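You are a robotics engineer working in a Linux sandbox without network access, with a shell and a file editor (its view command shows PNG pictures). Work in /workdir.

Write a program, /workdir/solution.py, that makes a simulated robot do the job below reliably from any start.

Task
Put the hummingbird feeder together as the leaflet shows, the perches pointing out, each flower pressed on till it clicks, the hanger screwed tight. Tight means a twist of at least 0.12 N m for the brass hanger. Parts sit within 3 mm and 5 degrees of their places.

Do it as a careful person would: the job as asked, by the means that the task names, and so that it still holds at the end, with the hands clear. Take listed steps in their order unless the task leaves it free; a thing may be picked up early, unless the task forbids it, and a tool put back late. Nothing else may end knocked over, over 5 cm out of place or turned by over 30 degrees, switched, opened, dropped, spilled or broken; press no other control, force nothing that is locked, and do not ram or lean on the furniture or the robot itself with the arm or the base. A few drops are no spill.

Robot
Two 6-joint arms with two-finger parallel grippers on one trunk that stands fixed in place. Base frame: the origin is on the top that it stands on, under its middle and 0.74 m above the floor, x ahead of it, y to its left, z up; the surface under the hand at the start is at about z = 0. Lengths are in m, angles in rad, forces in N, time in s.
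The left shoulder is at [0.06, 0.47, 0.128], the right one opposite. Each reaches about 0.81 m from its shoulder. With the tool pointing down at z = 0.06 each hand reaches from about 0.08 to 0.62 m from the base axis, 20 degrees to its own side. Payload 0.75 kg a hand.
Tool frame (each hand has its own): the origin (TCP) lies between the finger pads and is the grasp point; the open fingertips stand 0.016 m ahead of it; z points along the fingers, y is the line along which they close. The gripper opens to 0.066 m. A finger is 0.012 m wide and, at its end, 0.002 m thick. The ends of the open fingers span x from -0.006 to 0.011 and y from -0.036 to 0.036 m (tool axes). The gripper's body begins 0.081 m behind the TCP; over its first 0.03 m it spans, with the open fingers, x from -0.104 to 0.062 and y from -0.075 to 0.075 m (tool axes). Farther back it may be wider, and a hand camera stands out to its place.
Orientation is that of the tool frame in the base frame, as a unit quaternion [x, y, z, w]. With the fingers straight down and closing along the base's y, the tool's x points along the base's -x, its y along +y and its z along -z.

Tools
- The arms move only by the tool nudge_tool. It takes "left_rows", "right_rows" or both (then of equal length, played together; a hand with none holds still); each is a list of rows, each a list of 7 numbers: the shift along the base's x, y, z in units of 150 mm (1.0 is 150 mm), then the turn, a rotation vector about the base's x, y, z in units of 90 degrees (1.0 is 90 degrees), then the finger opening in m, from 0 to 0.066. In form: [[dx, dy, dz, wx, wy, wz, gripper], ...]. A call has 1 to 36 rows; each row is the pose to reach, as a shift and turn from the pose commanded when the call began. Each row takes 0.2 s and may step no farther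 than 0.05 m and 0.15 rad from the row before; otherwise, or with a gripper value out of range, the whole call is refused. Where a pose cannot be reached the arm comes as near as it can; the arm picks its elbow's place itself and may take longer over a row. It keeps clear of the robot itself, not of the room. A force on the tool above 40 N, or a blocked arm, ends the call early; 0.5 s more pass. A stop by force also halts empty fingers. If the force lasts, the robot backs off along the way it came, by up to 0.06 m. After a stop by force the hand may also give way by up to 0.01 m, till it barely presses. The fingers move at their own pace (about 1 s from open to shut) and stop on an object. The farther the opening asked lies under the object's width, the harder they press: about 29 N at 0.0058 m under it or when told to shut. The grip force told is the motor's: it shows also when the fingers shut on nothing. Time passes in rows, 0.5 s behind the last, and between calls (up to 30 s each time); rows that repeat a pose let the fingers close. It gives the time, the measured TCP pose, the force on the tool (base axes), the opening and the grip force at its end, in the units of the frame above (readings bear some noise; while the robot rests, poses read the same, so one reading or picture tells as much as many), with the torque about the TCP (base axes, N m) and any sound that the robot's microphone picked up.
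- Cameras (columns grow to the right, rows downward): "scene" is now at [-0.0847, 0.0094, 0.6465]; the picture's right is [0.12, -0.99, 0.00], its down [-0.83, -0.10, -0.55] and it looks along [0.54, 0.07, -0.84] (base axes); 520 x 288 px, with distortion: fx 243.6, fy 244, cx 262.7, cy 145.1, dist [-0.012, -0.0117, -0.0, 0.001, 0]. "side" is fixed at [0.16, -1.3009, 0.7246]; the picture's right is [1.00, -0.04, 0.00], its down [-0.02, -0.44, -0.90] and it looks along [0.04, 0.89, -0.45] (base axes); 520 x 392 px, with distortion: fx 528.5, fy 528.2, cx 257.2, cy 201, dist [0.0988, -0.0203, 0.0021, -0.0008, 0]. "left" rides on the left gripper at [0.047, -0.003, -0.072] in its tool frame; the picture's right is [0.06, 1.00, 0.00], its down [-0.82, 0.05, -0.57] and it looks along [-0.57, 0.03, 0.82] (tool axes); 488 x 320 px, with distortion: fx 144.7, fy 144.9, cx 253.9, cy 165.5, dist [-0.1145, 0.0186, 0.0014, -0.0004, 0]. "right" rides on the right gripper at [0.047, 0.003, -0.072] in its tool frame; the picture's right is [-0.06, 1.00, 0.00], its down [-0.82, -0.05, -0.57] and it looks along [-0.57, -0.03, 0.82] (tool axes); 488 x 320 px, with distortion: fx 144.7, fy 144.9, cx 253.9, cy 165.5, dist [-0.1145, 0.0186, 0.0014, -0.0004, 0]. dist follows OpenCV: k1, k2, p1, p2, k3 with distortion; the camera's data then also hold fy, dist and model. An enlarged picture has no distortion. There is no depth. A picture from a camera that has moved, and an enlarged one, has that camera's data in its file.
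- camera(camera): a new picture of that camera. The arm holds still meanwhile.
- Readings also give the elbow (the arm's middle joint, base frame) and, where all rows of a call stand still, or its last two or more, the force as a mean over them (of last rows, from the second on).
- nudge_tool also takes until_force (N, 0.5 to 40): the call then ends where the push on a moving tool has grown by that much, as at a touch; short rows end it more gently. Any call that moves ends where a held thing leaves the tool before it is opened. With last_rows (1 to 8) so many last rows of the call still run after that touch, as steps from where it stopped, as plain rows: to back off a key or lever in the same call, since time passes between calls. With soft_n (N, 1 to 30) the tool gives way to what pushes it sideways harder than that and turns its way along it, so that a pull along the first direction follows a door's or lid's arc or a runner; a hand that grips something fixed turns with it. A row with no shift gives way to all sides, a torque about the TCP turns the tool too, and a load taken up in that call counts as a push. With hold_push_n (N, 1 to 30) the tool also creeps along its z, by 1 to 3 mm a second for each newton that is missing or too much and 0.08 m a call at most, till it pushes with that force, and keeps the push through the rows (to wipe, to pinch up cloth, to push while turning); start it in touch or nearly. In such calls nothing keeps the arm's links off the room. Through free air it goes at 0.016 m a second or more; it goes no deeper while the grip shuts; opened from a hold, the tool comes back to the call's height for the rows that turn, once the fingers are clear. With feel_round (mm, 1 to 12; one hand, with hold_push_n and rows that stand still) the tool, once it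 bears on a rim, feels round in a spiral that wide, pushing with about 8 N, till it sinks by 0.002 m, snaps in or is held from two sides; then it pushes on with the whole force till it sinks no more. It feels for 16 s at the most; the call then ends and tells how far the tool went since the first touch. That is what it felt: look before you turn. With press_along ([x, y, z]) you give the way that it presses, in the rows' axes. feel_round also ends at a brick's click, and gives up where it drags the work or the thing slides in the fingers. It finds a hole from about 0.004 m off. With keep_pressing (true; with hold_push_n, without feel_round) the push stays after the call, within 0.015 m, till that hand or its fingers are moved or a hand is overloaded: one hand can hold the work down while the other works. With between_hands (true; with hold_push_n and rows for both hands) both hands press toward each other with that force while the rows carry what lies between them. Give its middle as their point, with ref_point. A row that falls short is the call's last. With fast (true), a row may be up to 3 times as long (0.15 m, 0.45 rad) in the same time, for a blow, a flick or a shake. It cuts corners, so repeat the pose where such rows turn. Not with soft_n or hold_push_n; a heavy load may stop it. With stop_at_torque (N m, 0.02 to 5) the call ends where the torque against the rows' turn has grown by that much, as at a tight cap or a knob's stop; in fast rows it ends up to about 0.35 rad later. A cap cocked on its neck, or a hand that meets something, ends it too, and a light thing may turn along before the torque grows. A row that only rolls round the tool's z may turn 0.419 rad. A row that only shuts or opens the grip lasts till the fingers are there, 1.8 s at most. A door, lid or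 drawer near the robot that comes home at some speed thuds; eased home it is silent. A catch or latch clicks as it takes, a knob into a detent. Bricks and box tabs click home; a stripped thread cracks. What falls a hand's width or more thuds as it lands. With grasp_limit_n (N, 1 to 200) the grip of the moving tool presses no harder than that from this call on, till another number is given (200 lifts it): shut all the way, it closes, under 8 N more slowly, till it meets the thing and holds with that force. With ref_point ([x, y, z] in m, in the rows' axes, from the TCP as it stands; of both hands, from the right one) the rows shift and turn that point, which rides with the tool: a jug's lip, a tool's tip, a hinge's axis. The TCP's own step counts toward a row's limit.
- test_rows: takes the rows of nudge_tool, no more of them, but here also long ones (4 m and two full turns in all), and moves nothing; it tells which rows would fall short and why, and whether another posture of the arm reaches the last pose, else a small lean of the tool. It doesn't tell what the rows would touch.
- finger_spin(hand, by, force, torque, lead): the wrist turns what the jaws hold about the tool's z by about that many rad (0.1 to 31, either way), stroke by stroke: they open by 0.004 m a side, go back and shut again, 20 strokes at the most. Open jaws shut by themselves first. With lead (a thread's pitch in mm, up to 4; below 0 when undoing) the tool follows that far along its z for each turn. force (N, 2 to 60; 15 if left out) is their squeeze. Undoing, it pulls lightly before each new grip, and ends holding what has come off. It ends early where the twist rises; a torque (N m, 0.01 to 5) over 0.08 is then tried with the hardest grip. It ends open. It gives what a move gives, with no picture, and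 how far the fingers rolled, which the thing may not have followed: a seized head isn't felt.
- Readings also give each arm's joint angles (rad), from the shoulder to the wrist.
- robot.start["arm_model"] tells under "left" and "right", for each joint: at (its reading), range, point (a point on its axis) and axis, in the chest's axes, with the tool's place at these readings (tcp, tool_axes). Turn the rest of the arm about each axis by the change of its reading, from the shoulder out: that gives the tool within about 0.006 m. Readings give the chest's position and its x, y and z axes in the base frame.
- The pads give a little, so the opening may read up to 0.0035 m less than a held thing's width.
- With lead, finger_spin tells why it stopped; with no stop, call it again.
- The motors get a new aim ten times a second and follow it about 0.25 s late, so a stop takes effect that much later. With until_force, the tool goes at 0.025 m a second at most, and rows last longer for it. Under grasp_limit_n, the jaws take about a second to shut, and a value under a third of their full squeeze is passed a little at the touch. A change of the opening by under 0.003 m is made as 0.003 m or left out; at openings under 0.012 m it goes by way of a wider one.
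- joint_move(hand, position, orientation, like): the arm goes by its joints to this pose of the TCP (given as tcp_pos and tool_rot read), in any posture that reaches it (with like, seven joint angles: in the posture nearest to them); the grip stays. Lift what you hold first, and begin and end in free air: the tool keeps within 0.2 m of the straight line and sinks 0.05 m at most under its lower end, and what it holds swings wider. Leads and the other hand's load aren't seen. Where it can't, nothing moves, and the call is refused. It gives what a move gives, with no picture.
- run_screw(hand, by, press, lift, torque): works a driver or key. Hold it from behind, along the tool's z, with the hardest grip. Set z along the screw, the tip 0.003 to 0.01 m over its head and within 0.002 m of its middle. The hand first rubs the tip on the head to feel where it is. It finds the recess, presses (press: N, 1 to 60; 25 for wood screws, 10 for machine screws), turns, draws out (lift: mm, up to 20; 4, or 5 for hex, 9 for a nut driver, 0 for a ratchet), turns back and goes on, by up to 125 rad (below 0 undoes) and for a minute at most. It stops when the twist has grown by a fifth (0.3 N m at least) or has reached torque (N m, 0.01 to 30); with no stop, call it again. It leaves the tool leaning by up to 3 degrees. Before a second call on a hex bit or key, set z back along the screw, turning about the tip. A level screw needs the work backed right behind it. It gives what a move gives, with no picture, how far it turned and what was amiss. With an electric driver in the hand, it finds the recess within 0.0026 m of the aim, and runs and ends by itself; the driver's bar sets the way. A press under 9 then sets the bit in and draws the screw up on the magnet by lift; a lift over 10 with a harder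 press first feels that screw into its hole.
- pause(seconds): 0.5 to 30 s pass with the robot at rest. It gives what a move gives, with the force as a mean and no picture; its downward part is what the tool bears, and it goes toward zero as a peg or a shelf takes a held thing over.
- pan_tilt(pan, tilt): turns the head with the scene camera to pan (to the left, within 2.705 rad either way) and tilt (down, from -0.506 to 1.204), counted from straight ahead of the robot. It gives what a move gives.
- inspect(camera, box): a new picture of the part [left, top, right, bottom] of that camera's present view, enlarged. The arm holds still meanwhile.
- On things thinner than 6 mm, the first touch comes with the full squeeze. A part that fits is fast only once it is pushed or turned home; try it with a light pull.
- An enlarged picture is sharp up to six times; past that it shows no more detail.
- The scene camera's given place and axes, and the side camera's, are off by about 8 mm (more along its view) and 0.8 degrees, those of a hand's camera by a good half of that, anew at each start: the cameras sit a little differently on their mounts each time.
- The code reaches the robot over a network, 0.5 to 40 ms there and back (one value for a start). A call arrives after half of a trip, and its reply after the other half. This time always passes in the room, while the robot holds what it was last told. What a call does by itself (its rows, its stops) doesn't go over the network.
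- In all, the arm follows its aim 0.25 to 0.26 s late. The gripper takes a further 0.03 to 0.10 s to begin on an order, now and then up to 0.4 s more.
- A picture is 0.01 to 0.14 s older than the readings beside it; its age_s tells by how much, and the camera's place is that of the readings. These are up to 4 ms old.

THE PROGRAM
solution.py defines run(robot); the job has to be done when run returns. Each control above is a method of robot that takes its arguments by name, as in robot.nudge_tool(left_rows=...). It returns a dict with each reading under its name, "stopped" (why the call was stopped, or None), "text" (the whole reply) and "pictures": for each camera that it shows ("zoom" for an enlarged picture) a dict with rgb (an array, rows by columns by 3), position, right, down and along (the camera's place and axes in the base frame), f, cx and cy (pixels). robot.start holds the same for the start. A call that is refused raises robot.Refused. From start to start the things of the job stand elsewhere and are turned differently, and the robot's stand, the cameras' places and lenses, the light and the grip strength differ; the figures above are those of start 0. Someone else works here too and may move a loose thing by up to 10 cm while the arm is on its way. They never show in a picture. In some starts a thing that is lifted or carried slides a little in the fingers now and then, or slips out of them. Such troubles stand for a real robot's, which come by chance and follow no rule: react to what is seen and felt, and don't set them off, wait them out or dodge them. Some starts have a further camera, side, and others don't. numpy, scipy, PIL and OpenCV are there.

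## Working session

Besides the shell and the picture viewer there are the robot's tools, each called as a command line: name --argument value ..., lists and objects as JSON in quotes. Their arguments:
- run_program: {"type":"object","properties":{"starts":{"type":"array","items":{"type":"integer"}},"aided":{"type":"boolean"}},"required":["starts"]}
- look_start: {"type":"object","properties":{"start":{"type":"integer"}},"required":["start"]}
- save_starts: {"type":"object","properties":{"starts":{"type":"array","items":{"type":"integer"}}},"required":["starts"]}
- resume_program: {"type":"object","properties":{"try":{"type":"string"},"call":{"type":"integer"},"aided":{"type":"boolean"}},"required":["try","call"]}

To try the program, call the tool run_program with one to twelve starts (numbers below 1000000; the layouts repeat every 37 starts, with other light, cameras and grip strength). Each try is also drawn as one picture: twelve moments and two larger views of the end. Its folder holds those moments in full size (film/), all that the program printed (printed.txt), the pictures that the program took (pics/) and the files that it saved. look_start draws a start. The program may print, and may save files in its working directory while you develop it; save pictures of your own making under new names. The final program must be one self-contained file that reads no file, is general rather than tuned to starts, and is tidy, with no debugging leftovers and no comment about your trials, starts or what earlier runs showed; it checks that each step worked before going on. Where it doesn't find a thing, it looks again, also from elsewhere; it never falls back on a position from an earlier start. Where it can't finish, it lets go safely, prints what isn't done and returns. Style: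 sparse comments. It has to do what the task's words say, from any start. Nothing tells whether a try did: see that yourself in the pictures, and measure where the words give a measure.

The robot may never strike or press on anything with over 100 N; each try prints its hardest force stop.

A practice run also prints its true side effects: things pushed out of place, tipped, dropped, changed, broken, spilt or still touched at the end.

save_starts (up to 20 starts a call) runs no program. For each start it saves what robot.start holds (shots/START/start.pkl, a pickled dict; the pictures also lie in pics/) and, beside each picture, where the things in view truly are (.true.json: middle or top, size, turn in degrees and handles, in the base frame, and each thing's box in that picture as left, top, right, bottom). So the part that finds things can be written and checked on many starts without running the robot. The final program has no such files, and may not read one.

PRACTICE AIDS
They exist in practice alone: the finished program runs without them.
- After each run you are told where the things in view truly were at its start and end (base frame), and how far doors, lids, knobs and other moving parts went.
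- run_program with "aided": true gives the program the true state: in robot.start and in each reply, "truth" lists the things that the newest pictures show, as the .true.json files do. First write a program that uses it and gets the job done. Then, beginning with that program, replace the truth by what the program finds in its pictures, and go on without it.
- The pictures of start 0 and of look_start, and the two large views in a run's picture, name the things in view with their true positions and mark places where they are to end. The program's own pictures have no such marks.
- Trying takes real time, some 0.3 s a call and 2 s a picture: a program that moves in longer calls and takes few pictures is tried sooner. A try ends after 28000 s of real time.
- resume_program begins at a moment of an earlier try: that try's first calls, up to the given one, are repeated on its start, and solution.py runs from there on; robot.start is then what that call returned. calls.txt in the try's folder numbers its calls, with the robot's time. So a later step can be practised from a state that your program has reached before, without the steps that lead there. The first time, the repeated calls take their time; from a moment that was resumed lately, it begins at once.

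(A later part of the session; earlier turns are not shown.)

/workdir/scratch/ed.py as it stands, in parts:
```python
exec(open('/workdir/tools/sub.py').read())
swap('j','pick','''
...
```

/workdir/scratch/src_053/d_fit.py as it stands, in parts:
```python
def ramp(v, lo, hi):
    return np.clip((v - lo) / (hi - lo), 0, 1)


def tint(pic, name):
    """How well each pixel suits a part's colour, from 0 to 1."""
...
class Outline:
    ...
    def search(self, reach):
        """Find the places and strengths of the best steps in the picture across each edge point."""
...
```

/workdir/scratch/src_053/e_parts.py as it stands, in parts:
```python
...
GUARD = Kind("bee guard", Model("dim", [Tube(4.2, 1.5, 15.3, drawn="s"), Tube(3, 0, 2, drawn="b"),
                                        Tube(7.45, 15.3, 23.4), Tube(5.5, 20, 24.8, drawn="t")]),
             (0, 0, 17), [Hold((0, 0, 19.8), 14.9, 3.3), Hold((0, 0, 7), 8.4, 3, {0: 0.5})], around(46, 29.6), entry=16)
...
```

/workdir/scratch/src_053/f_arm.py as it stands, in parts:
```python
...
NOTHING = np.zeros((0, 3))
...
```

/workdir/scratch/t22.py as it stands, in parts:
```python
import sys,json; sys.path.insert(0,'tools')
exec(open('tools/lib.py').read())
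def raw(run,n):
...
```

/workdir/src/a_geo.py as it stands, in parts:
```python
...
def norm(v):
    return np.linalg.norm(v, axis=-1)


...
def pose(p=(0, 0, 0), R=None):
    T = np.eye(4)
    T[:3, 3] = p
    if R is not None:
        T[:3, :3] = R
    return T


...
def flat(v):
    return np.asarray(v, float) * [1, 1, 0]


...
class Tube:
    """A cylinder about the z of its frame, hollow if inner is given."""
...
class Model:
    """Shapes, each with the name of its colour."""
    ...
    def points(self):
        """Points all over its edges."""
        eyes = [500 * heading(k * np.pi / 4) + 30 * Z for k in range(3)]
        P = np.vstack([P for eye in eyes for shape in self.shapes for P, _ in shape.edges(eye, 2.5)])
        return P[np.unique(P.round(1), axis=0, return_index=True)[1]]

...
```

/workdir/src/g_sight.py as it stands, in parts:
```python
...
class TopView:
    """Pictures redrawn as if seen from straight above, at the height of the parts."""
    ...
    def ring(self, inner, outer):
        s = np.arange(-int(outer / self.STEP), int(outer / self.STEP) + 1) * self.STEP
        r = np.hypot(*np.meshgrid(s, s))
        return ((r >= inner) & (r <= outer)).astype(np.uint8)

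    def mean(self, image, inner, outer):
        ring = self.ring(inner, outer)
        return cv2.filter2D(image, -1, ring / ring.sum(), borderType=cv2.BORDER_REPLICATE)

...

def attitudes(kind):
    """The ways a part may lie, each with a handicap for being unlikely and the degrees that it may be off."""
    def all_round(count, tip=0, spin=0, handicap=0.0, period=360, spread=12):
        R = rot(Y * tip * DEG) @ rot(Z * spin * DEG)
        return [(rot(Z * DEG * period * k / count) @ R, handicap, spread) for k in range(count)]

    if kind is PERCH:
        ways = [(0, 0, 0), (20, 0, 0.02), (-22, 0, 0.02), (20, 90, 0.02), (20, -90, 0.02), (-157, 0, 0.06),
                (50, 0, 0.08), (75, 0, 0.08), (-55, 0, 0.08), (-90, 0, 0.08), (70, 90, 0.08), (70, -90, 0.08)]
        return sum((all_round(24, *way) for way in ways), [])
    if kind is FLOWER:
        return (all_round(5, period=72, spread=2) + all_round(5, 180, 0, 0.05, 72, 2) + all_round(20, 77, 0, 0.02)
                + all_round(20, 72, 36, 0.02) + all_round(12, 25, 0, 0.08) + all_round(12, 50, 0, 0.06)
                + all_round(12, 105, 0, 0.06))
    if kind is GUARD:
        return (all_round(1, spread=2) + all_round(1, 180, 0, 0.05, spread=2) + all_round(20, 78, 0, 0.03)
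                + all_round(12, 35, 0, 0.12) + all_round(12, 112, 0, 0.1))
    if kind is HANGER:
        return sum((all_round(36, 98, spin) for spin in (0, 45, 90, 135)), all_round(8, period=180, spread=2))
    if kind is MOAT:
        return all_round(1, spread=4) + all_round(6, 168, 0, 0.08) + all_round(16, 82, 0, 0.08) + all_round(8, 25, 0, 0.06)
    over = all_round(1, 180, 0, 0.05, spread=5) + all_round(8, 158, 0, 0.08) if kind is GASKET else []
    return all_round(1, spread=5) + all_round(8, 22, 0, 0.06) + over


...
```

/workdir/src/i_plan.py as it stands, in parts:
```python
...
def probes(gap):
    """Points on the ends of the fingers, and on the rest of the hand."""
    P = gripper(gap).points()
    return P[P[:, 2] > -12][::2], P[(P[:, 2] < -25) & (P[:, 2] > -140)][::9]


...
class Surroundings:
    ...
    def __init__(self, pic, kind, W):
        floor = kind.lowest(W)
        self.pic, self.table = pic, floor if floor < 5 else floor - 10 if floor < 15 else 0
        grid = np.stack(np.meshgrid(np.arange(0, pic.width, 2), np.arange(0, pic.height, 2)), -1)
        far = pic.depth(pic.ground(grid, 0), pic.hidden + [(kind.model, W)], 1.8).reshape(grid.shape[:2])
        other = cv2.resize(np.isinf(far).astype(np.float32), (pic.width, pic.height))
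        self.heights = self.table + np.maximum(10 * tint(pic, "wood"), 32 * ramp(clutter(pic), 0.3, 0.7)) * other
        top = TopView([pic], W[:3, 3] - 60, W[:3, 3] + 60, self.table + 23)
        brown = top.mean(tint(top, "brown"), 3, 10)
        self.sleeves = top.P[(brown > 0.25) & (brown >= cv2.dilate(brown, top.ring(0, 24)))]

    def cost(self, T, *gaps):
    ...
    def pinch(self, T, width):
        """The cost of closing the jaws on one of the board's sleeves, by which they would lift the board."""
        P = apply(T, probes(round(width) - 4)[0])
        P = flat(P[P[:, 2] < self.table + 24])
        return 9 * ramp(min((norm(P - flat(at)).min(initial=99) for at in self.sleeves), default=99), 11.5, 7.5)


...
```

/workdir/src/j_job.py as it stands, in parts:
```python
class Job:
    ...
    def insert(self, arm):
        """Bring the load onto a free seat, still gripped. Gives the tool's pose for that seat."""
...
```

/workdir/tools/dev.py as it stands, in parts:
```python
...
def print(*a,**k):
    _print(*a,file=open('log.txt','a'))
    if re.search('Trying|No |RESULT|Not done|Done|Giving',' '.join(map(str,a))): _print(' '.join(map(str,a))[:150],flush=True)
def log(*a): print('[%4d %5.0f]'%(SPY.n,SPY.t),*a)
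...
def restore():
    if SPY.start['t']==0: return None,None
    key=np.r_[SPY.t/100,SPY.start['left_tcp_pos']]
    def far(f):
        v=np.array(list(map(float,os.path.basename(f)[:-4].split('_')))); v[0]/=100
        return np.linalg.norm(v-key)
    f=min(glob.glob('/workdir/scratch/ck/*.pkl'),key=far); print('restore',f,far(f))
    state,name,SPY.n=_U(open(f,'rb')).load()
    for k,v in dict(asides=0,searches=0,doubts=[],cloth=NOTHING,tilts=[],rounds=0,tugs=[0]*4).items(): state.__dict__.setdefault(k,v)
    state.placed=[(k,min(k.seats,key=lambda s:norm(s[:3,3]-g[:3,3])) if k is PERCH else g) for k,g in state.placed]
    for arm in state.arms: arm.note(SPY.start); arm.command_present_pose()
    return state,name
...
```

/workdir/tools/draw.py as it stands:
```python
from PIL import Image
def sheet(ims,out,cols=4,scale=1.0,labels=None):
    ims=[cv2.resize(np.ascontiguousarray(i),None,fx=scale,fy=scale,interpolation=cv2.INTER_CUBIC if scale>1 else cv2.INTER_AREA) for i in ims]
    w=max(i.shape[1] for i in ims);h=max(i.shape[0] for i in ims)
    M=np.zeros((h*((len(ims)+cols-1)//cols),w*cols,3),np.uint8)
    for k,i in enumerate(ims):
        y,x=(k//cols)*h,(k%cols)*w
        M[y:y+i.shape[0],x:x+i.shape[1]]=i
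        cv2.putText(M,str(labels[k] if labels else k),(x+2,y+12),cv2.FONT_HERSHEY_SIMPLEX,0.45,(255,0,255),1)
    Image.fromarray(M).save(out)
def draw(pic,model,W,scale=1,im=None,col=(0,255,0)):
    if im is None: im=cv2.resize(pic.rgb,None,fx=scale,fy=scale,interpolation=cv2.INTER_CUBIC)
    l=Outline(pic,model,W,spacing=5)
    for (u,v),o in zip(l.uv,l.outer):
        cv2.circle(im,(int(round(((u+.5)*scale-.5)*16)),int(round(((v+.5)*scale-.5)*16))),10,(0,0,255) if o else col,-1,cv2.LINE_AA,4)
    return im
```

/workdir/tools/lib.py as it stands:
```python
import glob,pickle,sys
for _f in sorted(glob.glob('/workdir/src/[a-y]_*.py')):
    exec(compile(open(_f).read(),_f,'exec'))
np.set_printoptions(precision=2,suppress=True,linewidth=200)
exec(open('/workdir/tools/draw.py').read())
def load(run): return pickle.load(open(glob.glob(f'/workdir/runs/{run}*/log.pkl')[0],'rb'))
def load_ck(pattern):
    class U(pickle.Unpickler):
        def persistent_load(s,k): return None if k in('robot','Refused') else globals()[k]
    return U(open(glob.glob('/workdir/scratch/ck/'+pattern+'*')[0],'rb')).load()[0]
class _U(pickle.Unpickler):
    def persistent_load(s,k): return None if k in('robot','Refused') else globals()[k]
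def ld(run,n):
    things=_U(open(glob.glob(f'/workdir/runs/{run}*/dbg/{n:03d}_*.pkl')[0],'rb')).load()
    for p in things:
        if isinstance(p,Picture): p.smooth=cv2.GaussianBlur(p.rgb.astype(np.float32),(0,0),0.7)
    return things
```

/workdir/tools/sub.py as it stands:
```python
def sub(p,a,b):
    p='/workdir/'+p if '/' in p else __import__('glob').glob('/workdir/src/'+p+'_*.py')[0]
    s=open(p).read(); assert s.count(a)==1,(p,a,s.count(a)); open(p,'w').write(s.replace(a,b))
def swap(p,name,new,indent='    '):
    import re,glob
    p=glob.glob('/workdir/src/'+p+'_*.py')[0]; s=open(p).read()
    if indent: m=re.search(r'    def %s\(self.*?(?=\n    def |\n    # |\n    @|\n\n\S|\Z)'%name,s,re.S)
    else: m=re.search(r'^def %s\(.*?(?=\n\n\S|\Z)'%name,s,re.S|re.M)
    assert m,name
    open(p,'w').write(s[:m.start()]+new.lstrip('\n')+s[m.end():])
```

View /workdir/scratch/a.png

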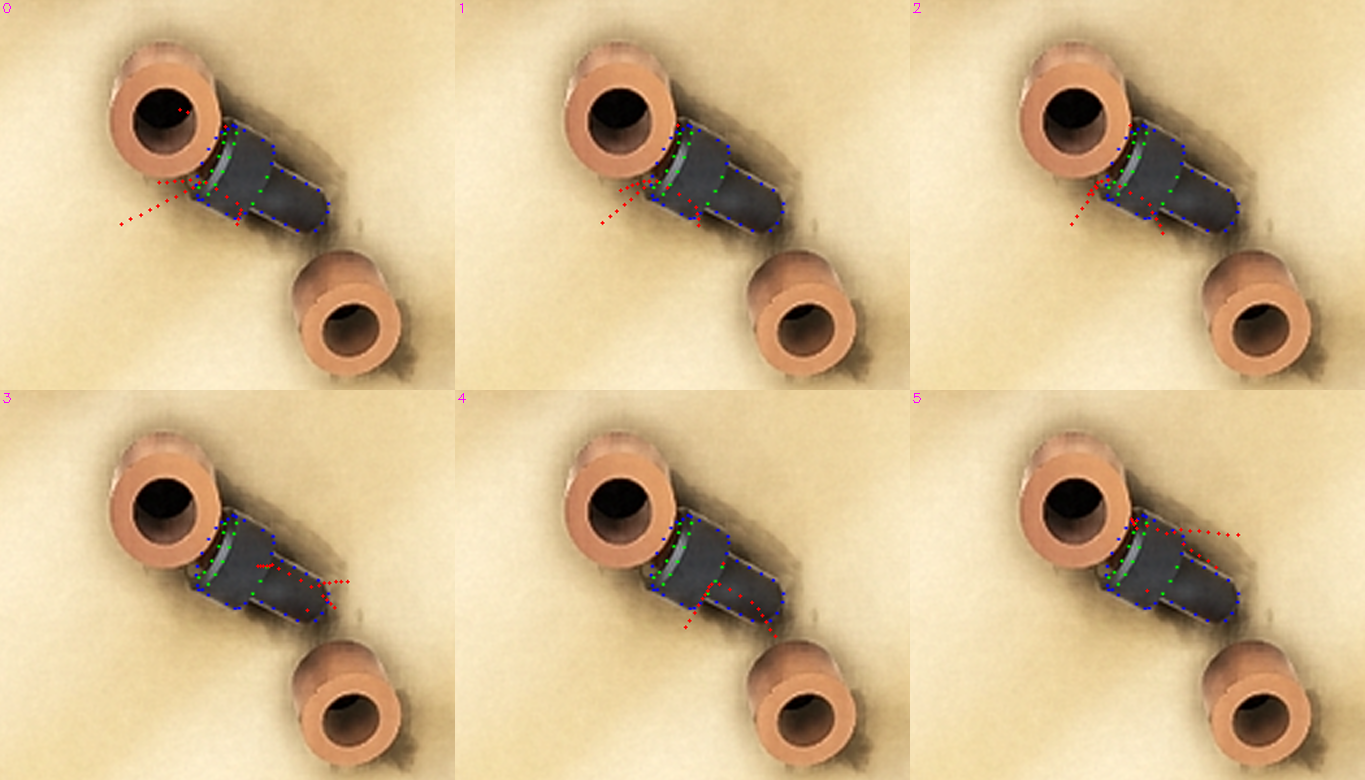

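```bash
cd /workdir && grep -n "::[0-9]\|\.points()" src/*.py | cut -c1-170; python3 - <<'EOF'
exec(open('tools/lib.py').read())
for g in (11,19,23,30,38,50):
    P=probes(g)[0]; print(g,(P[:,1]<0).sum(),(P[:,1]>0).sum())
exec(open('tools/sub.py').read())
sub('a','''        return P[np.unique(P.round(1), axis=0, return_index=True)[1]]''','''        return P[np.sort(np.unique(P.round(1), axis=0, return_index=True)[1])]''')
sub('i','''    return P[P[:, 2] > -12][::2], P''','''    return P[P[:, 2] > -12], P''')
sub('i','''self.table + 24])''','''self.table + 25])''')
EOF
python3 scratch/t22.py
```

```text
src/e_parts.py:26:        self.colour, self.points = dict(dim="slate", gilt="brass").get(model.colours[0], model.colours[0]), model.points()
src/g_sight.py:107:    P = apply(W, kind.points[::1 + len(kind.points) // 400])
src/i_plan.py:31:    P = gripper(gap).points()
src/i_plan.py:32:    return P[P[:, 2] > -12][::2], P[(P[:, 2] < -25) & (P[:, 2] > -140)][::9]
src/j_job.py:25:        parts = [apply(goal, kind.bounds.points() if kind is HANGER else kind.points) for kind, goal in self.placed]
src/j_job.py:30:        return np.vstack([P[P[:, 2] > 32][::2], self.cloth])
src/j_job.py:84:        self.cloth = flat(self.top.P[::10, ::10][self.top.cloth[::10, ::10] > 0]) + (CLOTH_HEIGHT - 12) * Z
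src/j_job.py:269:        arm.travel(backed(T, back), np.vstack([self.tall(), apply(W, kind.points[::4])]))
src/j_job.py:647:        self.hanger_free = (sample(others, pic.pixels(near)[None, ::3]) > 0.6).mean() < 0.002
11 35 5
19 35 5
23 35 5
30 35 5
38 35 5
50 35 5
451 1.035004946962041 [ 248.82 -182.76   20.73] 98.24446496524963
  cost 3.9 w 14.9 pitch 108 tilt 10 open 27 crowd 0.0 pinch 0.0
  cost 4.0 w 14.9 pitch 108 tilt 10 open 27 crowd 0.0 pinch 0.0
  cost 4.4 w 14.9 pitch 96 tilt 2 open 27 crowd 0.0 pinch 1.1
  cost 4.5 w 8.4 pitch 84 tilt 14 open 20 crowd 0.8 pinch 0.0
  cost 4.5 w 14.9 pitch 120 tilt 22 open 27 crowd 0.0 pinch 0.0
  cost 4.6 w 14.9 pitch 120 tilt 22 open 27 crowd 0.2 pinch 0.0
  cost 5.2 w 8.4 pitch 96 tilt 2 open 20 crowd 1.3 pinch 0.0
  cost 5.2 w 8.4 pitch 84 tilt 14 open 20 crowd 1.5 pinch 0.0
  cost 5.4 w 14.9 pitch 132 tilt 34 open 27 crowd 0.3 pinch 0.0
  cost 5.5 w 14.9 pitch 132 tilt 34 open 27 crowd 0.5 pinch 0.0
  cost 6.0 w 8.4 pitch 108 tilt 10 open 20 crowd 1.6 pinch 0.0
  cost 6.0 w 14.9 pitch 96 tilt 45 open 27 crowd 0.7 pinch 0.0
  cost 6.4 w 8.4 pitch 96 tilt 30 open 20 crowd 1.1 pinch 0.0
  cost 6.7 w 8.4 pitch 120 tilt 22 open 13 crowd 2.0 pinch 0.0
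  cost 7.2 w 8.4 pitch 108 tilt 18 open 13 crowd 2.3 pinch 0.0
  cost 8.0 w 14.9 pitch 84 tilt 21 open 27 crowd 0.9 pinch 3.4
  cost 8.2 w 8.4 pitch 120 tilt 36 open 13 crowd 2.1 pinch 0.0
  cost 8.4 w 14.9 pitch 84 tilt 47 open 20 crowd 1.5 pinch 2.0
  cost 8.8 w 8.4 pitch 132 tilt 36 open 13 crowd 2.2 pinch 1.0
  cost 9.4 w 14.9 pitch 144 tilt 47 open 27 crowd 1.0 pinch 0.0
  cost 12.1 w 14.9 pitch 72 tilt 26 open 27 crowd 0.2 pinch 9.0
  cost 12.4 w 14.9 pitch 60 tilt 38 open 27 crowd 0.8 pinch 9.0
[[ 257.82 -220.26   23.  ]
 [ 257.82 -169.26   23.  ]]
473 1.0668645212314023 [ 249.29 -182.82   20.63] 98.01185644483594
  cost 3.9 w 14.9 pitch 108 tilt 10 open 27 crowd 0.0 pinch 0.0
  cost 3.9 w 14.9 pitch 96 tilt 2 open 27 crowd 0.0 pinch 0.6
  cost 4.0 w 14.9 pitch 108 tilt 10 open 27 crowd 0.0 pinch 0.0
  cost 4.2 w 8.4 pitch 84 tilt 14 open 20 crowd 0.7 pinch 0.0
  cost 4.5 w 14.9 pitch 120 tilt 22 open 27 crowd 0.0 pinch 0.0
  cost 4.6 w 14.9 pitch 120 tilt 22 open 27 crowd 0.2 pinch 0.0
  cost 4.7 w 8.4 pitch 84 tilt 14 open 20 crowd 0.9 pinch 0.0
  cost 5.1 w 8.4 pitch 96 tilt 2 open 20 crowd 1.3 pinch 0.0
  cost 5.4 w 14.9 pitch 132 tilt 34 open 27 crowd 0.3 pinch 0.0
  cost 5.5 w 14.9 pitch 132 tilt 34 open 27 crowd 0.6 pinch 0.0
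  cost 5.9 w 8.4 pitch 96 tilt 2 open 20 crowd 1.9 pinch 0.0
  cost 5.9 w 14.9 pitch 96 tilt 15 open 27 crowd 0.0 pinch 1.7
  cost 6.0 w 8.4 pitch 108 tilt 10 open 20 crowd 1.6 pinch 0.0
  cost 6.7 w 8.4 pitch 120 tilt 22 open 13 crowd 2.2 pinch 0.0
  cost 6.8 w 8.4 pitch 108 tilt 10 open 20 crowd 2.4 pinch 0.0
  cost 7.2 w 14.9 pitch 84 tilt 20 open 27 crowd 0.3 pinch 3.2
  cost 7.3 w 8.4 pitch 132 tilt 34 open 13 crowd 2.7 pinch 0.0
  cost 7.5 w 8.4 pitch 120 tilt 22 open 13 crowd 2.6 pinch 0.0
  cost 8.7 w 14.9 pitch 84 tilt 33 open 27 crowd 0.7 pinch 3.5
  cost 8.8 w 8.4 pitch 132 tilt 36 open 13 crowd 2.8 pinch 0.0
  cost 9.5 w 14.9 pitch 144 tilt 48 open 27 crowd 1.0 pinch 0.0
  cost 10.1 w 14.9 pitch 144 tilt 48 open 27 crowd 0.7 pinch 0.0
[[ 258.29 -220.32   23.  ]
 [ 259.79 -166.32   23.  ]]
564 1.1525625306006373 [ 251.09 -183.18   17.14] 88.89941891935875
  cost 3.8 w 8.4 pitch 84 tilt 5 open 20 crowd 0.2 pinch 0.0
  cost 4.0 w 8.4 pitch 84 tilt 5 open 20 crowd 0.5 pinch 0.0
  cost 4.2 w 14.9 pitch 108 tilt 19 open 27 crowd 0.0 pinch 0.2
  cost 4.7 w 14.9 pitch 120 tilt 31 open 27 crowd 0.0 pinch 0.1
  cost 5.3 w 8.4 pitch 96 tilt 17 open 20 crowd 0.6 pinch 0.0
  cost 5.3 w 8.4 pitch 96 tilt 7 open 20 crowd 1.4 pinch 0.0
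  cost 5.8 w 14.9 pitch 96 tilt 7 open 27 crowd 0.0 pinch 2.4
  cost 5.9 w 14.9 pitch 108 tilt 19 open 27 crowd 0.0 pinch 2.0
  cost 6.4 w 8.4 pitch 108 tilt 19 open 20 crowd 2.0 pinch 0.0
  cost 6.6 w 14.9 pitch 132 tilt 43 open 27 crowd 0.5 pinch 0.0
  cost 6.7 w 14.9 pitch 96 tilt 7 open 27 crowd 0.0 pinch 3.2
  cost 6.8 w 8.4 pitch 108 tilt 19 open 13 crowd 2.4 pinch 0.0
  cost 7.1 w 8.4 pitch 120 tilt 34 open 13 crowd 2.0 pinch 0.0
  cost 7.2 w 14.9 pitch 120 tilt 31 open 27 crowd 0.4 pinch 2.3
  cost 8.1 w 8.4 pitch 120 tilt 34 open 13 crowd 3.0 pinch 0.0
  cost 8.9 w 14.9 pitch 84 tilt 16 open 27 crowd 0.1 pinch 5.2
  cost 9.0 w 14.9 pitch 132 tilt 43 open 27 crowd 0.8 pinch 2.0
  cost 9.4 w 14.9 pitch 84 tilt 45 open 27 crowd 1.1 pinch 3.3
  cost 10.8 w 8.4 pitch 132 tilt 45 open 13 crowd 2.7 pinch 0.0
  cost 11.5 w 14.9 pitch 60 tilt 29 open 27 crowd 0.0 pinch 9.0
  cost 11.7 w 14.9 pitch 48 tilt 41 open 27 crowd 0.1 pinch 9.0
  cost 11.7 w 14.9 pitch 72 tilt 17 open 27 crowd 0.0 pinch 9.0
[[ 258.59 -219.18   23.  ]
 [ 260.09 -165.18   23.  ]]
3.8 [ 254.44 -193.17   29.32] [-0.03  0.08 -1.  ] [ 253.24 -189.57   14.29] [np.float64(17.7), np.float64(16.3), np.float64(15.6), np.float64(14.5)]
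4.0 [ 252.86 -188.45   29.74] [-0.03  0.08 -1.  ] [ 253.24 -189.57   14.29] [np.float64(19.5), np.float64(18.2), np.float64(17.6), np.float64(16.9)]
4.2 [ 256.89 -200.46   29.68] [ 0.1  -0.31 -0.94] [ 257.73 -202.97   14.4 ] [np.float64(11.4), np.float64(11.4), np.float64(11.4), np.float64(11.4)]
4.7 [ 256.1  -198.1    29.09] [ 0.16 -0.49 -0.86] [ 257.93 -203.56   14.69] [np.float64(11.5), np.float64(11.5), np.float64(11.5), np.float64(11.5)]
5.3 [ 256.69 -189.7    29.36] [-0.2  -0.2  -0.96] [ 252.7  -190.41   14.4 ] [np.float64(15.1), np.float64(12.7), np.float64(10.9), np.float64(10.3)]
5.3 [ 252.04 -186.02   29.17] [ 0.04 -0.12 -0.99] [ 253.43 -190.16   14.3 ] [np.float64(18.4), np.float64(16.4), np.float64(15.4), np.float64(14.4)]
```

View /workdir/scratch/a.png

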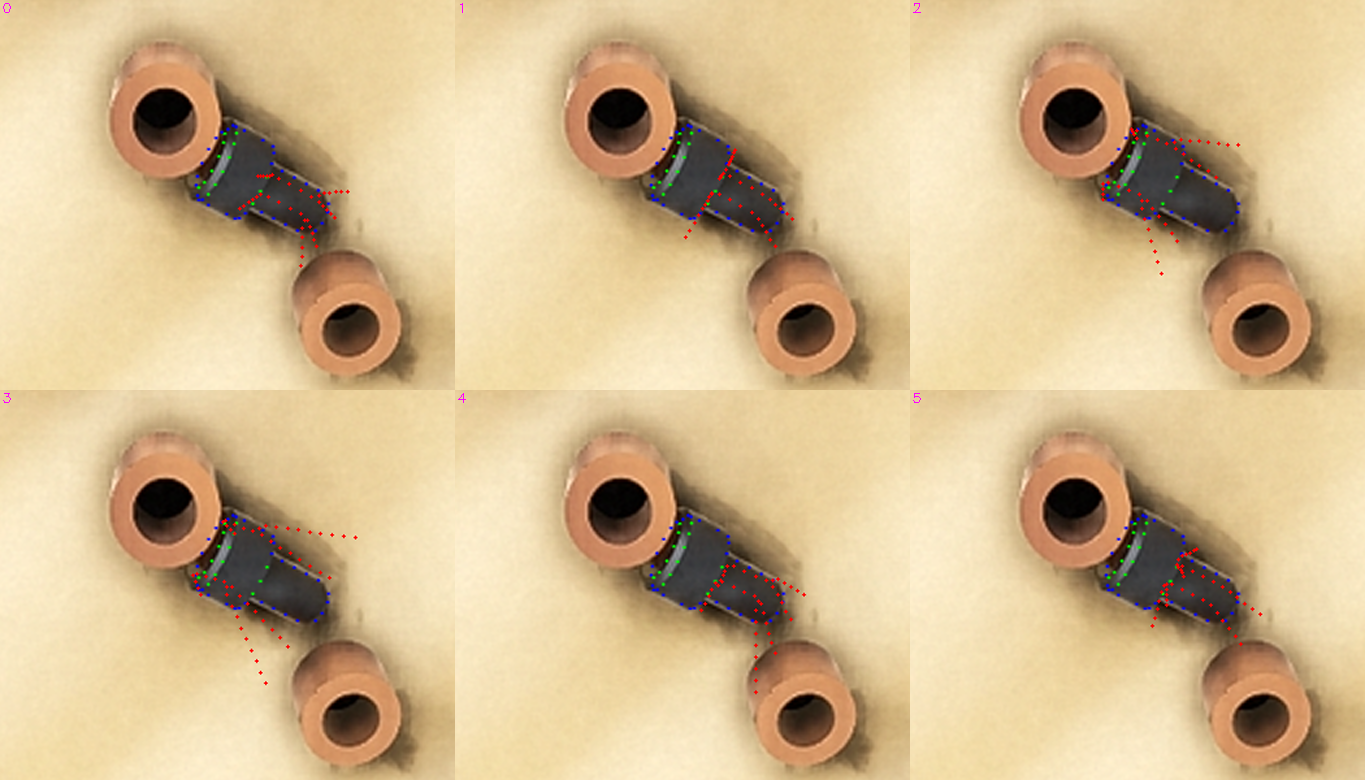

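```bash
cd /workdir && sed -i 's/return 9 \* ramp(min((norm(P - flat(at))/return 12 * ramp(min((norm(P - flat(at))/' src/i_plan.py && cat > scratch/t23.py <<'EOF'
import sys,os,re; sys.path.insert(0,'tools')
exec(open('tools/lib.py').read())
ims=[];labels=[];n=0
for d in sorted(glob.glob('runs/050_*')+glob.glob('runs/04[2-9]_*')):
    for f in sorted(glob.glob(d+'/dbg/*_id.pkl')):
        try: a,b,kind,guess,t=ld(os.path.basename(d)+'/../'+os.path.basename(d),int(os.path.basename(f).split('_')[0]))
        except Exception as e: continue
        if guess is None: continue
        at=guess[0]; n+=1
        top=TopView([a],at-60,at+60,23)
        brown=top.mean(tint(top,'brown'),3,10)
        S=top.P[(brown>0.25)&(brown>=cv2.dilate(brown,top.ring(0,24)))]
        odd=[s for s in S if abs(s[0]-265)>6]
        near=[s for s in S if norm(flat(s-at))<30]
        if odd:
            im=a.rgb.copy()
            for c in S: draw(a,Model("brown",[Tube(9,-13,3.5)]),pose(c),1,im)
            ims.append(im); labels.append(os.path.basename(d)+' '+kind.name); print(labels[-1],np.array(odd).round(),at.round(),brown.max())
print(n,len(ims))
if ims: sheet(ims[:30],'scratch/a.png',5,0.6,labels)
EOF
timeout 550 python3 scratch/t23.py
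```

```text
042_start17 hanger [[206. 344.  23.]
 [284. 275.  23.]] [254. 319.  15.] 0.3334499
042_start17 perch [[204. 349.  23.]] [209. 343.  15.] 0.36239997
042_start17 perch [[285. 275.  23.]] [290. 269.  15.] 0.3653619
042_start17 cover [[ 416. -337.   23.]
 [ 417. -272.   23.]
 [ 456. -307.   23.]] [ 443. -310.   15.] 0.37763593
042_start20 perch [[207. 254.  23.]
 [209. 254.  23.]] [212. 250.  15.] 0.34319144
042_start20 cover [[ 351. -280.   23.]
 [ 351. -217.   23.]
 [ 384. -247.   23.]
 [ 413. -215.   23.]
 [ 414. -278.   23.]] [ 375. -248.   15.] 0.34608456
042_start23 perch [[218. 343.  23.]
 [281. 277.  23.]] [222. 337.  15.] 0.48081714
042_start23 cover [[ 357. -322.   23.]
 [ 408. -350.   23.]
 [ 420. -305.   23.]] [ 393. -343.   15.] 0.2909261
042_start24 perch [[273. 404.  23.]] [278. 401.  15.] 0.31299126
042_start24 cover [[ 405. -188.   23.]
 [ 407. -253.   23.]
 [ 408. -254.   23.]
 [ 408. -253.   23.]
 [ 447. -221.   23.]] [ 434. -223.   15.] 0.37783596
042_start24 cover [[249. 332.  23.]
 [296. 306.  23.]
 [309. 356.  23.]
 [335. 294.  23.]] [284. 308.  15.] 0.41609848
042_start25 hanger [[ 276. -227.   23.]] [ 243. -211.   15.] 0.56695944
042_start25 perch [[248. 296.  23.]] [251. 290.  15.] 0.30388415
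042_start25 perch [[194. 374.  23.]] [194. 398.  15.] 0.28565386
042_start25 cover [[ 425. -125.   23.]] [ 392. -163.   15.] 0.302476
042_start25 bee guard [[ 277. -126.   23.]
 [ 277.  -80.   23.]] [ 262. -114.   15.] 0.5291806
042_start25 bee guard [[281. -77.  23.]] [260. -50.  15.] 0.33952653
042_start25 bee guard [[ 277. -126.   23.]] [ 310. -150.   15.] 0.4685125
042_start25 bee guard [[ 273. -234.   23.]] [ 303. -292.   15.] 0.26266107
042_start25 flower [[ 274. -180.   23.]
 [ 277. -226.   23.]] [ 240. -222.   15.] 0.46996465
042_start26 perch [[236. 284.  23.]] [240. 278.  15.] 0.28899547
042_start26 cover [[ 351. -283.   23.]
 [ 351. -220.   23.]
 [ 387. -250.   23.]
 [ 416. -218.   23.]
 [ 420. -283.   23.]] [ 378. -256.   15.] 0.4230875
042_start26 cover [[ 353. -283.   23.]
 [ 353. -218.   23.]
 [ 387. -250.   23.]
 [ 414. -281.   23.]
 [ 416. -218.   23.]] [ 378. -256.   15.] 0.41554222
042_start26 flower [[ 273. -327.   23.]] [ 253. -292.   15.] 0.43467045
042_start27 perch [[188. 191.  23.]] [188. 185.  15.] 0.29113054
042_start27 cover [[ 344. -278.   23.]
 [ 345. -215.   23.]
 [ 384. -244.   23.]
 [ 407. -284.   23.]
 [ 410. -221.   23.]] [ 375. -253.   15.] 0.4167399
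042_start28 cover [[ 339. -275.   23.]
 [ 374. -245.   23.]
 [ 401. -283.   23.]
 [ 404. -214.   23.]] [ 368. -251.   15.] 0.3797004
042_start28 bee guard [[ 257. -267.   23.]
 [ 259. -321.   23.]] [ 275. -326.   15.] 0.64620477
042_start28 bee guard [[ 256. -171.   23.]] [ 232. -125.   15.] 0.4692164
042_start28 bee guard [[ 253. -171.   23.]] [ 281. -138.   15.] 0.52803546
042_start28 flower [[ 253. -274.   23.]
 [ 253. -228.   23.]
 [ 256. -324.   23.]] [ 210. -271.   15.] 0.770342
042_start28 flower [[ 253. -276.   23.]
 [ 256. -324.   23.]] [ 217. -324.   15.] 0.6126814
042_start29 cover [[ 344. -307.   23.]
 [ 384. -335.   23.]
 [ 411. -307.   23.]] [ 369. -344.   15.] 0.28155673
042_start30 perch [[273. 244.  23.]] [276. 238.  15.] 0.39130986
042_start30 perch [[213. 145.  23.]] [221. 137.  15.] 0.30618614
042_start30 perch [[225. 337.  23.]] [231. 332.  15.] 0.3094684
042_start30 cover [[ 383. -247.   23.]
 [ 411. -215.   23.]
 [ 413. -283.   23.]] [ 375. -251.   15.] 0.36623704
050_start11 hanger [[206. 257.  23.]] [147. 272.  15.] 0.32628706
050_start11 perch [[194. 353.  23.]
 [233. 289.  23.]] [198. 349.  15.] 0.4046269
050_start11 perch [[236. 277.  23.]] [240. 271.  15.] 0.41796187
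050_start11 perch [[179. 197.  23.]] [180. 190.  15.] 0.3618866
050_start11 cover [[ 342. -284.   23.]
 [ 342. -223.   23.]
 [ 378. -253.   23.]
 [ 407. -290.   23.]
 [ 410. -218.   23.]] [ 369. -254.   15.] 0.36934638
050_start14 perch [[176. 331.  23.]] [180. 326.  15.] 0.28369248
050_start14 cover [[ 396. -266.   23.]
 [ 440. -301.   23.]] [ 425. -304.   15.] 0.37690178
050_start19 perch [[195. 235.  23.]] [197. 229.  15.] 0.33046713
050_start19 cover [[ 365. -229.   23.]
 [ 402. -262.   23.]
 [ 423. -295.   23.]
 [ 425. -232.   23.]] [ 389. -265.   15.] 0.30954328
050_start21 perch [[246. 304.  23.]] [219. 364.  15.] 0.37937477
050_start21 perch [[248. 298.  23.]] [251. 290.  15.] 0.28211984
050_start21 cover [[ 329. -310.   23.]
 [ 359. -349.   23.]
 [ 390. -323.   23.]] [ 348. -347.   15.] 0.3906253
050_start22 perch [[182. 325.  23.]] [183. 319.  15.] 0.39684775
050_start22 perch [[299. 323.  23.]] [300. 319.  15.] 0.26693636
050_start22 cover [[ 395. -293.   23.]
 [ 441. -319.   23.]] [ 435. -323.   15.] 0.33428907
050_start22 bee guard [[ 274. -326.   23.]] [ 269. -327.   15.] 0.45429924
050_start22 bee guard [[ 274. -326.   23.]] [ 266. -296.   15.] 0.45429924
050_start22 bee guard [[ 272. -174.   23.]] [ 250. -138.   15.] 0.3907064
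050_start22 bee guard [[ 272. -179.   23.]] [ 280. -123.   15.] 0.4298528
050_start27 perch [[186. 191.  23.]] [186. 185.  15.] 0.28973854
050_start27 cover [[ 345. -278.   23.]
 [ 345. -217.   23.]
 [ 384. -244.   23.]
 [ 408. -284.   23.]
 [ 413. -212.   23.]] [ 381. -254.   15.] 0.38721186
050_start28 perch [[165. 199.  23.]
 [167. 199.  23.]] [159. 196.  15.] 0.27164194
050_start28 cover [[ 339. -277.   23.]
 [ 341. -215.   23.]
 [ 375. -245.   23.]
 [ 402. -215.   23.]
 [ 405. -281.   23.]] [ 366. -250.   15.] 0.40131
050_start28 bee guard [[ 257. -267.   23.]
 [ 259. -321.   23.]] [ 277. -326.   15.] 0.59929407
050_start28 bee guard [[ 256. -173.   23.]] [ 283. -137.   15.] 0.48058963
050_start28 bee guard [[ 257. -171.   23.]] [ 232. -125.   15.] 0.48224148
050_start28 flower [[ 253. -226.   23.]
 [ 255. -274.   23.]
 [ 258. -324.   23.]] [ 211. -270.   15.] 0.68314636
050_start28 flower [[ 255. -276.   23.]
 [ 256. -322.   23.]] [ 219. -324.   15.] 0.6351032
050_start3 perch [[170. 352.  23.]] [165. 350.  15.] 0.40220228
050_start3 perch [[194. 259.  23.]] [195. 254.  15.] 0.280818
050_start3 perch [[232. 245.  23.]] [237. 239.  15.] 0.31726176
050_start3 cover [[ 351. -283.   23.]
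 [ 387. -250.   23.]
 [ 414. -283.   23.]] [ 383. -259.   15.] 0.3515283
050_start5 perch [[192. 278.  23.]
 [243. 212.  23.]] [194. 272.  15.] 0.3148286
050_start5 perch [[246. 200.  23.]] [248. 194.  15.] 0.36571586
050_start5 perch [[173. 187.  23.]] [173. 181.  15.] 0.27394155
050_start5 perch [[216. 352.  23.]] [219. 349.  15.] 0.3277328
050_start5 cover [[ 413. -284.   23.]
 [ 449. -322.   23.]] [ 443. -328.   15.] 0.43773395
050_start8 perch [[206. 259.  23.]] [147. 319.  15.] 0.32144776
050_start8 perch [[255. 250.  23.]
 [257. 248.  23.]] [260. 244.  15.] 0.28575274
050_start8 perch [[185. 230.  23.]] [186. 224.  15.] 0.3125043
050_start8 cover [[ 386. -193.   23.]] [ 375. -200.   15.] 0.3518202
426 78
```

```bash
cd /workdir && python3 - <<'EOF'
exec(open('tools/sub.py').read())
sub('i','''        top = TopView([pic], W[:3, 3] - 60, W[:3, 3] + 60, self.table + 23)
        brown = top.mean(tint(top, "brown"), 3, 10)
        self.sleeves = top.P[(brown > 0.25) & (brown >= cv2.dilate(brown, top.ring(0, 24)))]
''','''        self.sleeves = sleeves(pic, flat(W[:3, 3]), self.table + 23) if kind is GUARD else NOTHING
''')
sub('i','''        return 12 * ramp(min((norm(P - flat(at)).min(initial=99) for at in self.sleeves), default=99), 11.5, 7.5)
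''','''        return 12 * ramp(norm(P[:, None] - flat(self.sleeves)).min(initial=99), 11.5, 7.5)
''')
sub('g','''def attitudes(kind):''','''def sleeves(pic, about, z):
    """Where the sleeves, which are fixed to a board and may hold the bee guards, stand near a point."""
    top = TopView([pic], about - 60, about + 60, z)
    brown = top.mean(tint(top, "brown"), 3, 10) - 2 * top.mean(ramp(tint(top, "red"), 0.8, 1), 0, 14)
    return top.P[(brown > 0.22) & (brown >= cv2.dilate(brown, top.ring(0, 24)))]


def attitudes(kind):''')
EOF
cat > scratch/t23.py <<'EOF'
import sys,os,re; sys.path.insert(0,'tools')
exec(open('tools/lib.py').read())
job=load_ck('1096.0'); 
ims=[];labels=[];n=0
for d in sorted(glob.glob('runs/050_*')+glob.glob('runs/04[2-9]_*')):
    for f in sorted(glob.glob(d+'/dbg/*_id.pkl')):
        try: a,b,kind,guess,t=ld(os.path.basename(d)+'/../'+os.path.basename(d),int(os.path.basename(f).split('_')[0]))
        except Exception as e: continue
        if guess is None or kind is not GUARD: continue
        at=guess[0]; n+=1
        S=sleeves(a,flat(at),23)
        if len(S) and norm(flat(S-at)).min()<32:
            im=a.rgb.copy()
            for c in S: draw(a,Model("brown",[Tube(9,-13,3.5)]),pose(c),1,im)
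            ims.append(im[40:280,100:390]); labels.append(os.path.basename(d)[:3]+os.path.basename(d)[9:]+' '+os.path.basename(f)[:3])
print(n,len(ims))
if ims: sheet(ims[:42],'scratch/a.png',7,0.75,labels)
EOF
timeout 550 python3 scratch/t23.py; python3 scratch/t22.py | grep -A1 '\[\['
```

```text
98 19
[[ 257.82 -220.26   23.  ]
 [ 257.82 -169.26   23.  ]]
--
[[ 258.29 -220.32   23.  ]
 [ 259.79 -166.32   23.  ]
--
[[ 258.59 -219.18   23.  ]
 [ 260.09 -165.18   23.  ]]
```

View /workdir/scratch/a.png

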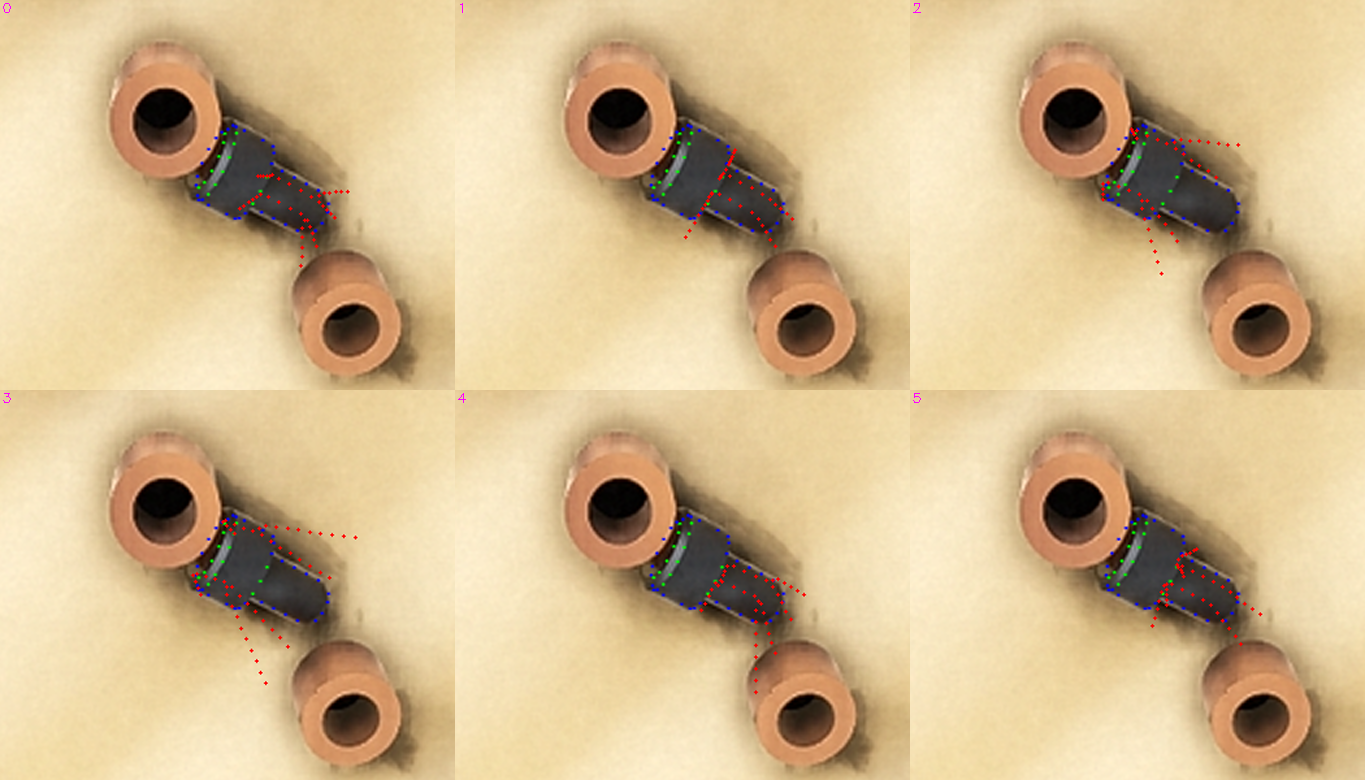

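```bash
cd /workdir && timeout 550 python3 scratch/t23.py
```

```text
98 19
```

View /workdir/scratch/a.png

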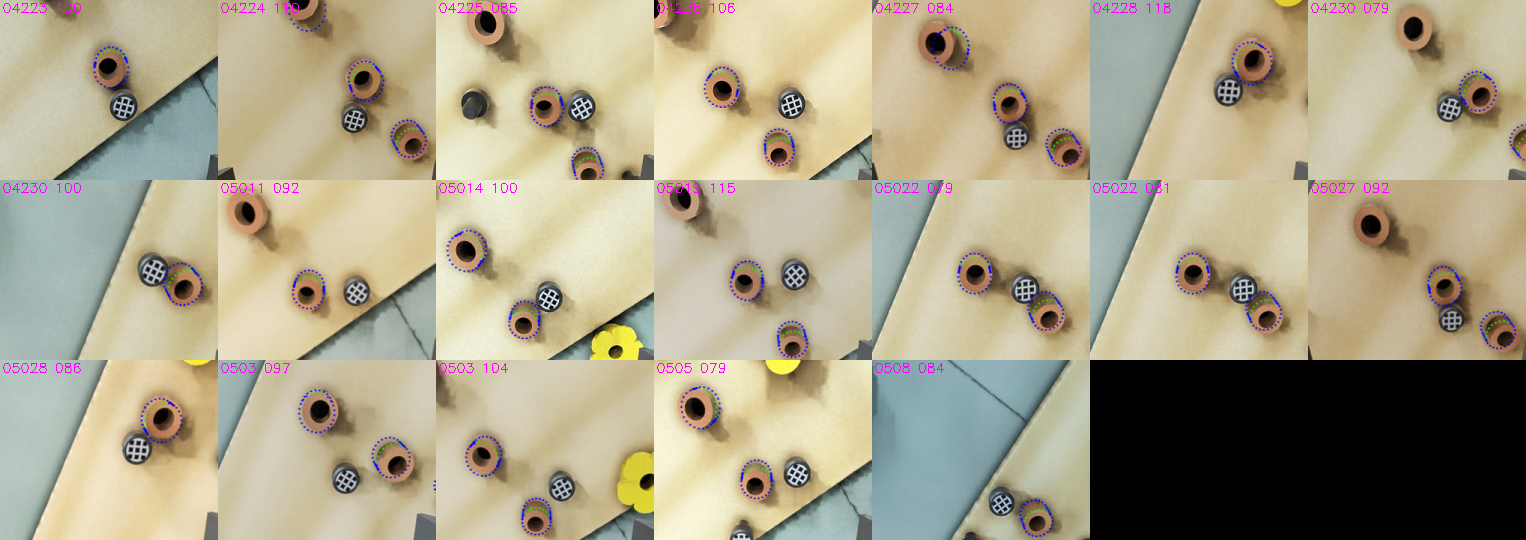

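```bash
cd /workdir && sed -i 's/tugs=\[0\]\*4)/tugs=[0]*4,hemmed=[])/' tools/dev.py && cat > scratch/t24.py <<'EOF'
import glob,re,sys,collections
rows=collections.Counter()
for f in sorted(sum((glob.glob('runs/%s*/log.txt'%a) for a in sys.argv[1:]),[])):
    kind=None;g=None
    for l in open(f):
        m=re.search(r'identify (\D+?) #',l)
        if m: kind=m[1]
        m=re.search(r'grasp (\w+) (\S+) width (\S+) pitch (\d+) tilt (\d+)',l)
        if m:
            if g: rows[g+('other',)]+=1
            g=(kind,m[2] if m[2] in('standing','lying','<lambda>') else 'direct',m[3],int(m[4]))
        if g:
            out=None
            m=re.search(r'confirm .* (True|False)',l)
            if m: out=m[1]
            if 'Trying again' in l: out=re.sub(r'\[.*','',l.strip()[14:60])
            if 'set down' in l: out='set down'
            if out: rows[g+(out,)]+=1; g=None
for k in sorted(rows,key=str): print(*k,'x',rows[k])
EOF
python3 scratch/t24.py 04 050 | grep -v lambda
```

```text
ant moat direct 16 0 True x 31
ant moat direct 16 0 the ant moat sits badly in the fingers x 2
bee guard direct 14.9 0 True x 80
bee guard direct 14.9 0 the bee guard is not where it was x 2
bee guard direct 14.9 0 the bee guard sits badly in the fingers x 12
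bee guard direct 14.9 12 True x 22
bee guard direct 14.9 12 the right arm finds no way to  x 1
bee guard direct 14.9 24 True x 10
bee guard direct 14.9 36 True x 6
bee guard direct 14.9 36 the fingers did not get the bee guard x 1
bee guard direct 14.9 48 True x 11
bee guard direct 14.9 48 the bee guard does not go onto its seat x 1
bee guard direct 14.9 48 the fingers did not get the bee guard x 1
bee guard direct 14.9 48 the fingers do not get round the bee guard x 7
bee guard direct 14.9 48 the right arm was stopped: it fell short x 2
bee guard lying 14.9 132 set down x 1
bee guard lying 14.9 72 set down x 2
bee guard lying 14.9 84 set down x 1
bee guard lying 8.4 132 set down x 1
bee guard lying 8.4 84 set down x 1
bee guard lying 8.4 96 the fingers do not get round the bee guard x 2
bee guard standing 14.9 48 set down x 1
bee guard standing 14.9 48 the fingers do not get round the bee guard x 1
bee guard standing 14.9 60 set down x 2
cover direct 32 0 False x 2
cover direct 32 0 True x 22
cover direct 32 0 the right arm was stopped: stopped in row 4 (r x 2
cover direct 32 12 False x 2
cover direct 32 12 True x 9
cover direct 32 12 the cover does not go onto its seat x 1
cover direct 32 24 True x 3
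cover direct 32 36 False x 1
cover standing 32 0 set down x 4
flower direct 35.4 0 False x 1
flower direct 35.4 0 True x 80
flower direct 35.4 0 the flower has left the fingers x 1
flower direct 35.4 12 True x 17
flower direct 35.4 24 True x 17
flower direct 35.4 36 True x 6
flower direct 35.4 36 the flower does not go onto its seat x 1
flower direct 35.4 36 the right arm was stopped: it fell short x 1
flower direct 35.4 48 True x 7
flower direct 35.4 48 the fingers did not get the flower x 5
flower direct 35.4 48 the fingers do not get round the flower x 3
flower direct 35.4 48 the right arm was stopped: stopped in row 2 (r x 2
flower direct 35.4 48 the right arm was stopped: stopped in row 3 (r x 2
flower lying 22.8 84 set down x 2
flower lying 35.4 84 set down x 1
gasket direct 7.3 0 False x 3
gasket direct 7.3 0 True x 37
gasket direct 7.3 0 the basin is not where it was x 2
gasket direct 7.3 0 the fingers did not get the gasket x 2
gasket direct 7.3 0 the gasket does not go onto its seat x 1
gasket direct 7.3 0 the gasket is not where it was x 5
gasket direct 7.3 0 the gasket sits badly in the fingers x 3
gasket direct 7.3 0 the left arm was stopped: stopped in row 6 (le x 1
gasket direct 7.3 0 the left arm was stopped: stopped in row 8 (le x 2
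gasket direct 7.3 24 the fingers did not get the gasket x 1
hanger direct 24 0 True x 29
hanger direct 24 0 the basin is not where it was x 1
hanger lying 24 60 set down x 3
hanger lying 24 72 set down x 1
hanger lying 24 84 set down x 4
hanger lying 24 96 set down x 2
hanger standing 24 48 set down x 17
hanger standing 24 48 the fingers do not get round the hanger x 1
hanger standing 24 48 the left arm cannot reach  x 1
hanger standing 24 60 set down x 7
hanger standing 24 60 the left arm was stopped: stopped in row 6 (le x 1
perch direct 14.7 0 True x 109
perch direct 14.7 0 the perch does not go onto its seat x 4
perch direct 14.7 0 the perch is not where it was x 3
perch direct 14.7 12 False x 1
perch direct 14.7 12 True x 28
perch direct 14.7 12 the perch is not where it was x 1
perch direct 14.7 24 True x 2
perch direct 14.7 48 True x 1
perch direct 5.8 0 True x 1
perch direct 5.8 12 True x 1
perch direct 5.8 12 the fingers did not get the perch x 1
perch direct 5.8 12 the fingers do not get round the perch x 1
perch direct 5.8 12 the left arm was stopped: stopped in row 2 (le x 2
perch standing 5.8 36 set down x 1
```

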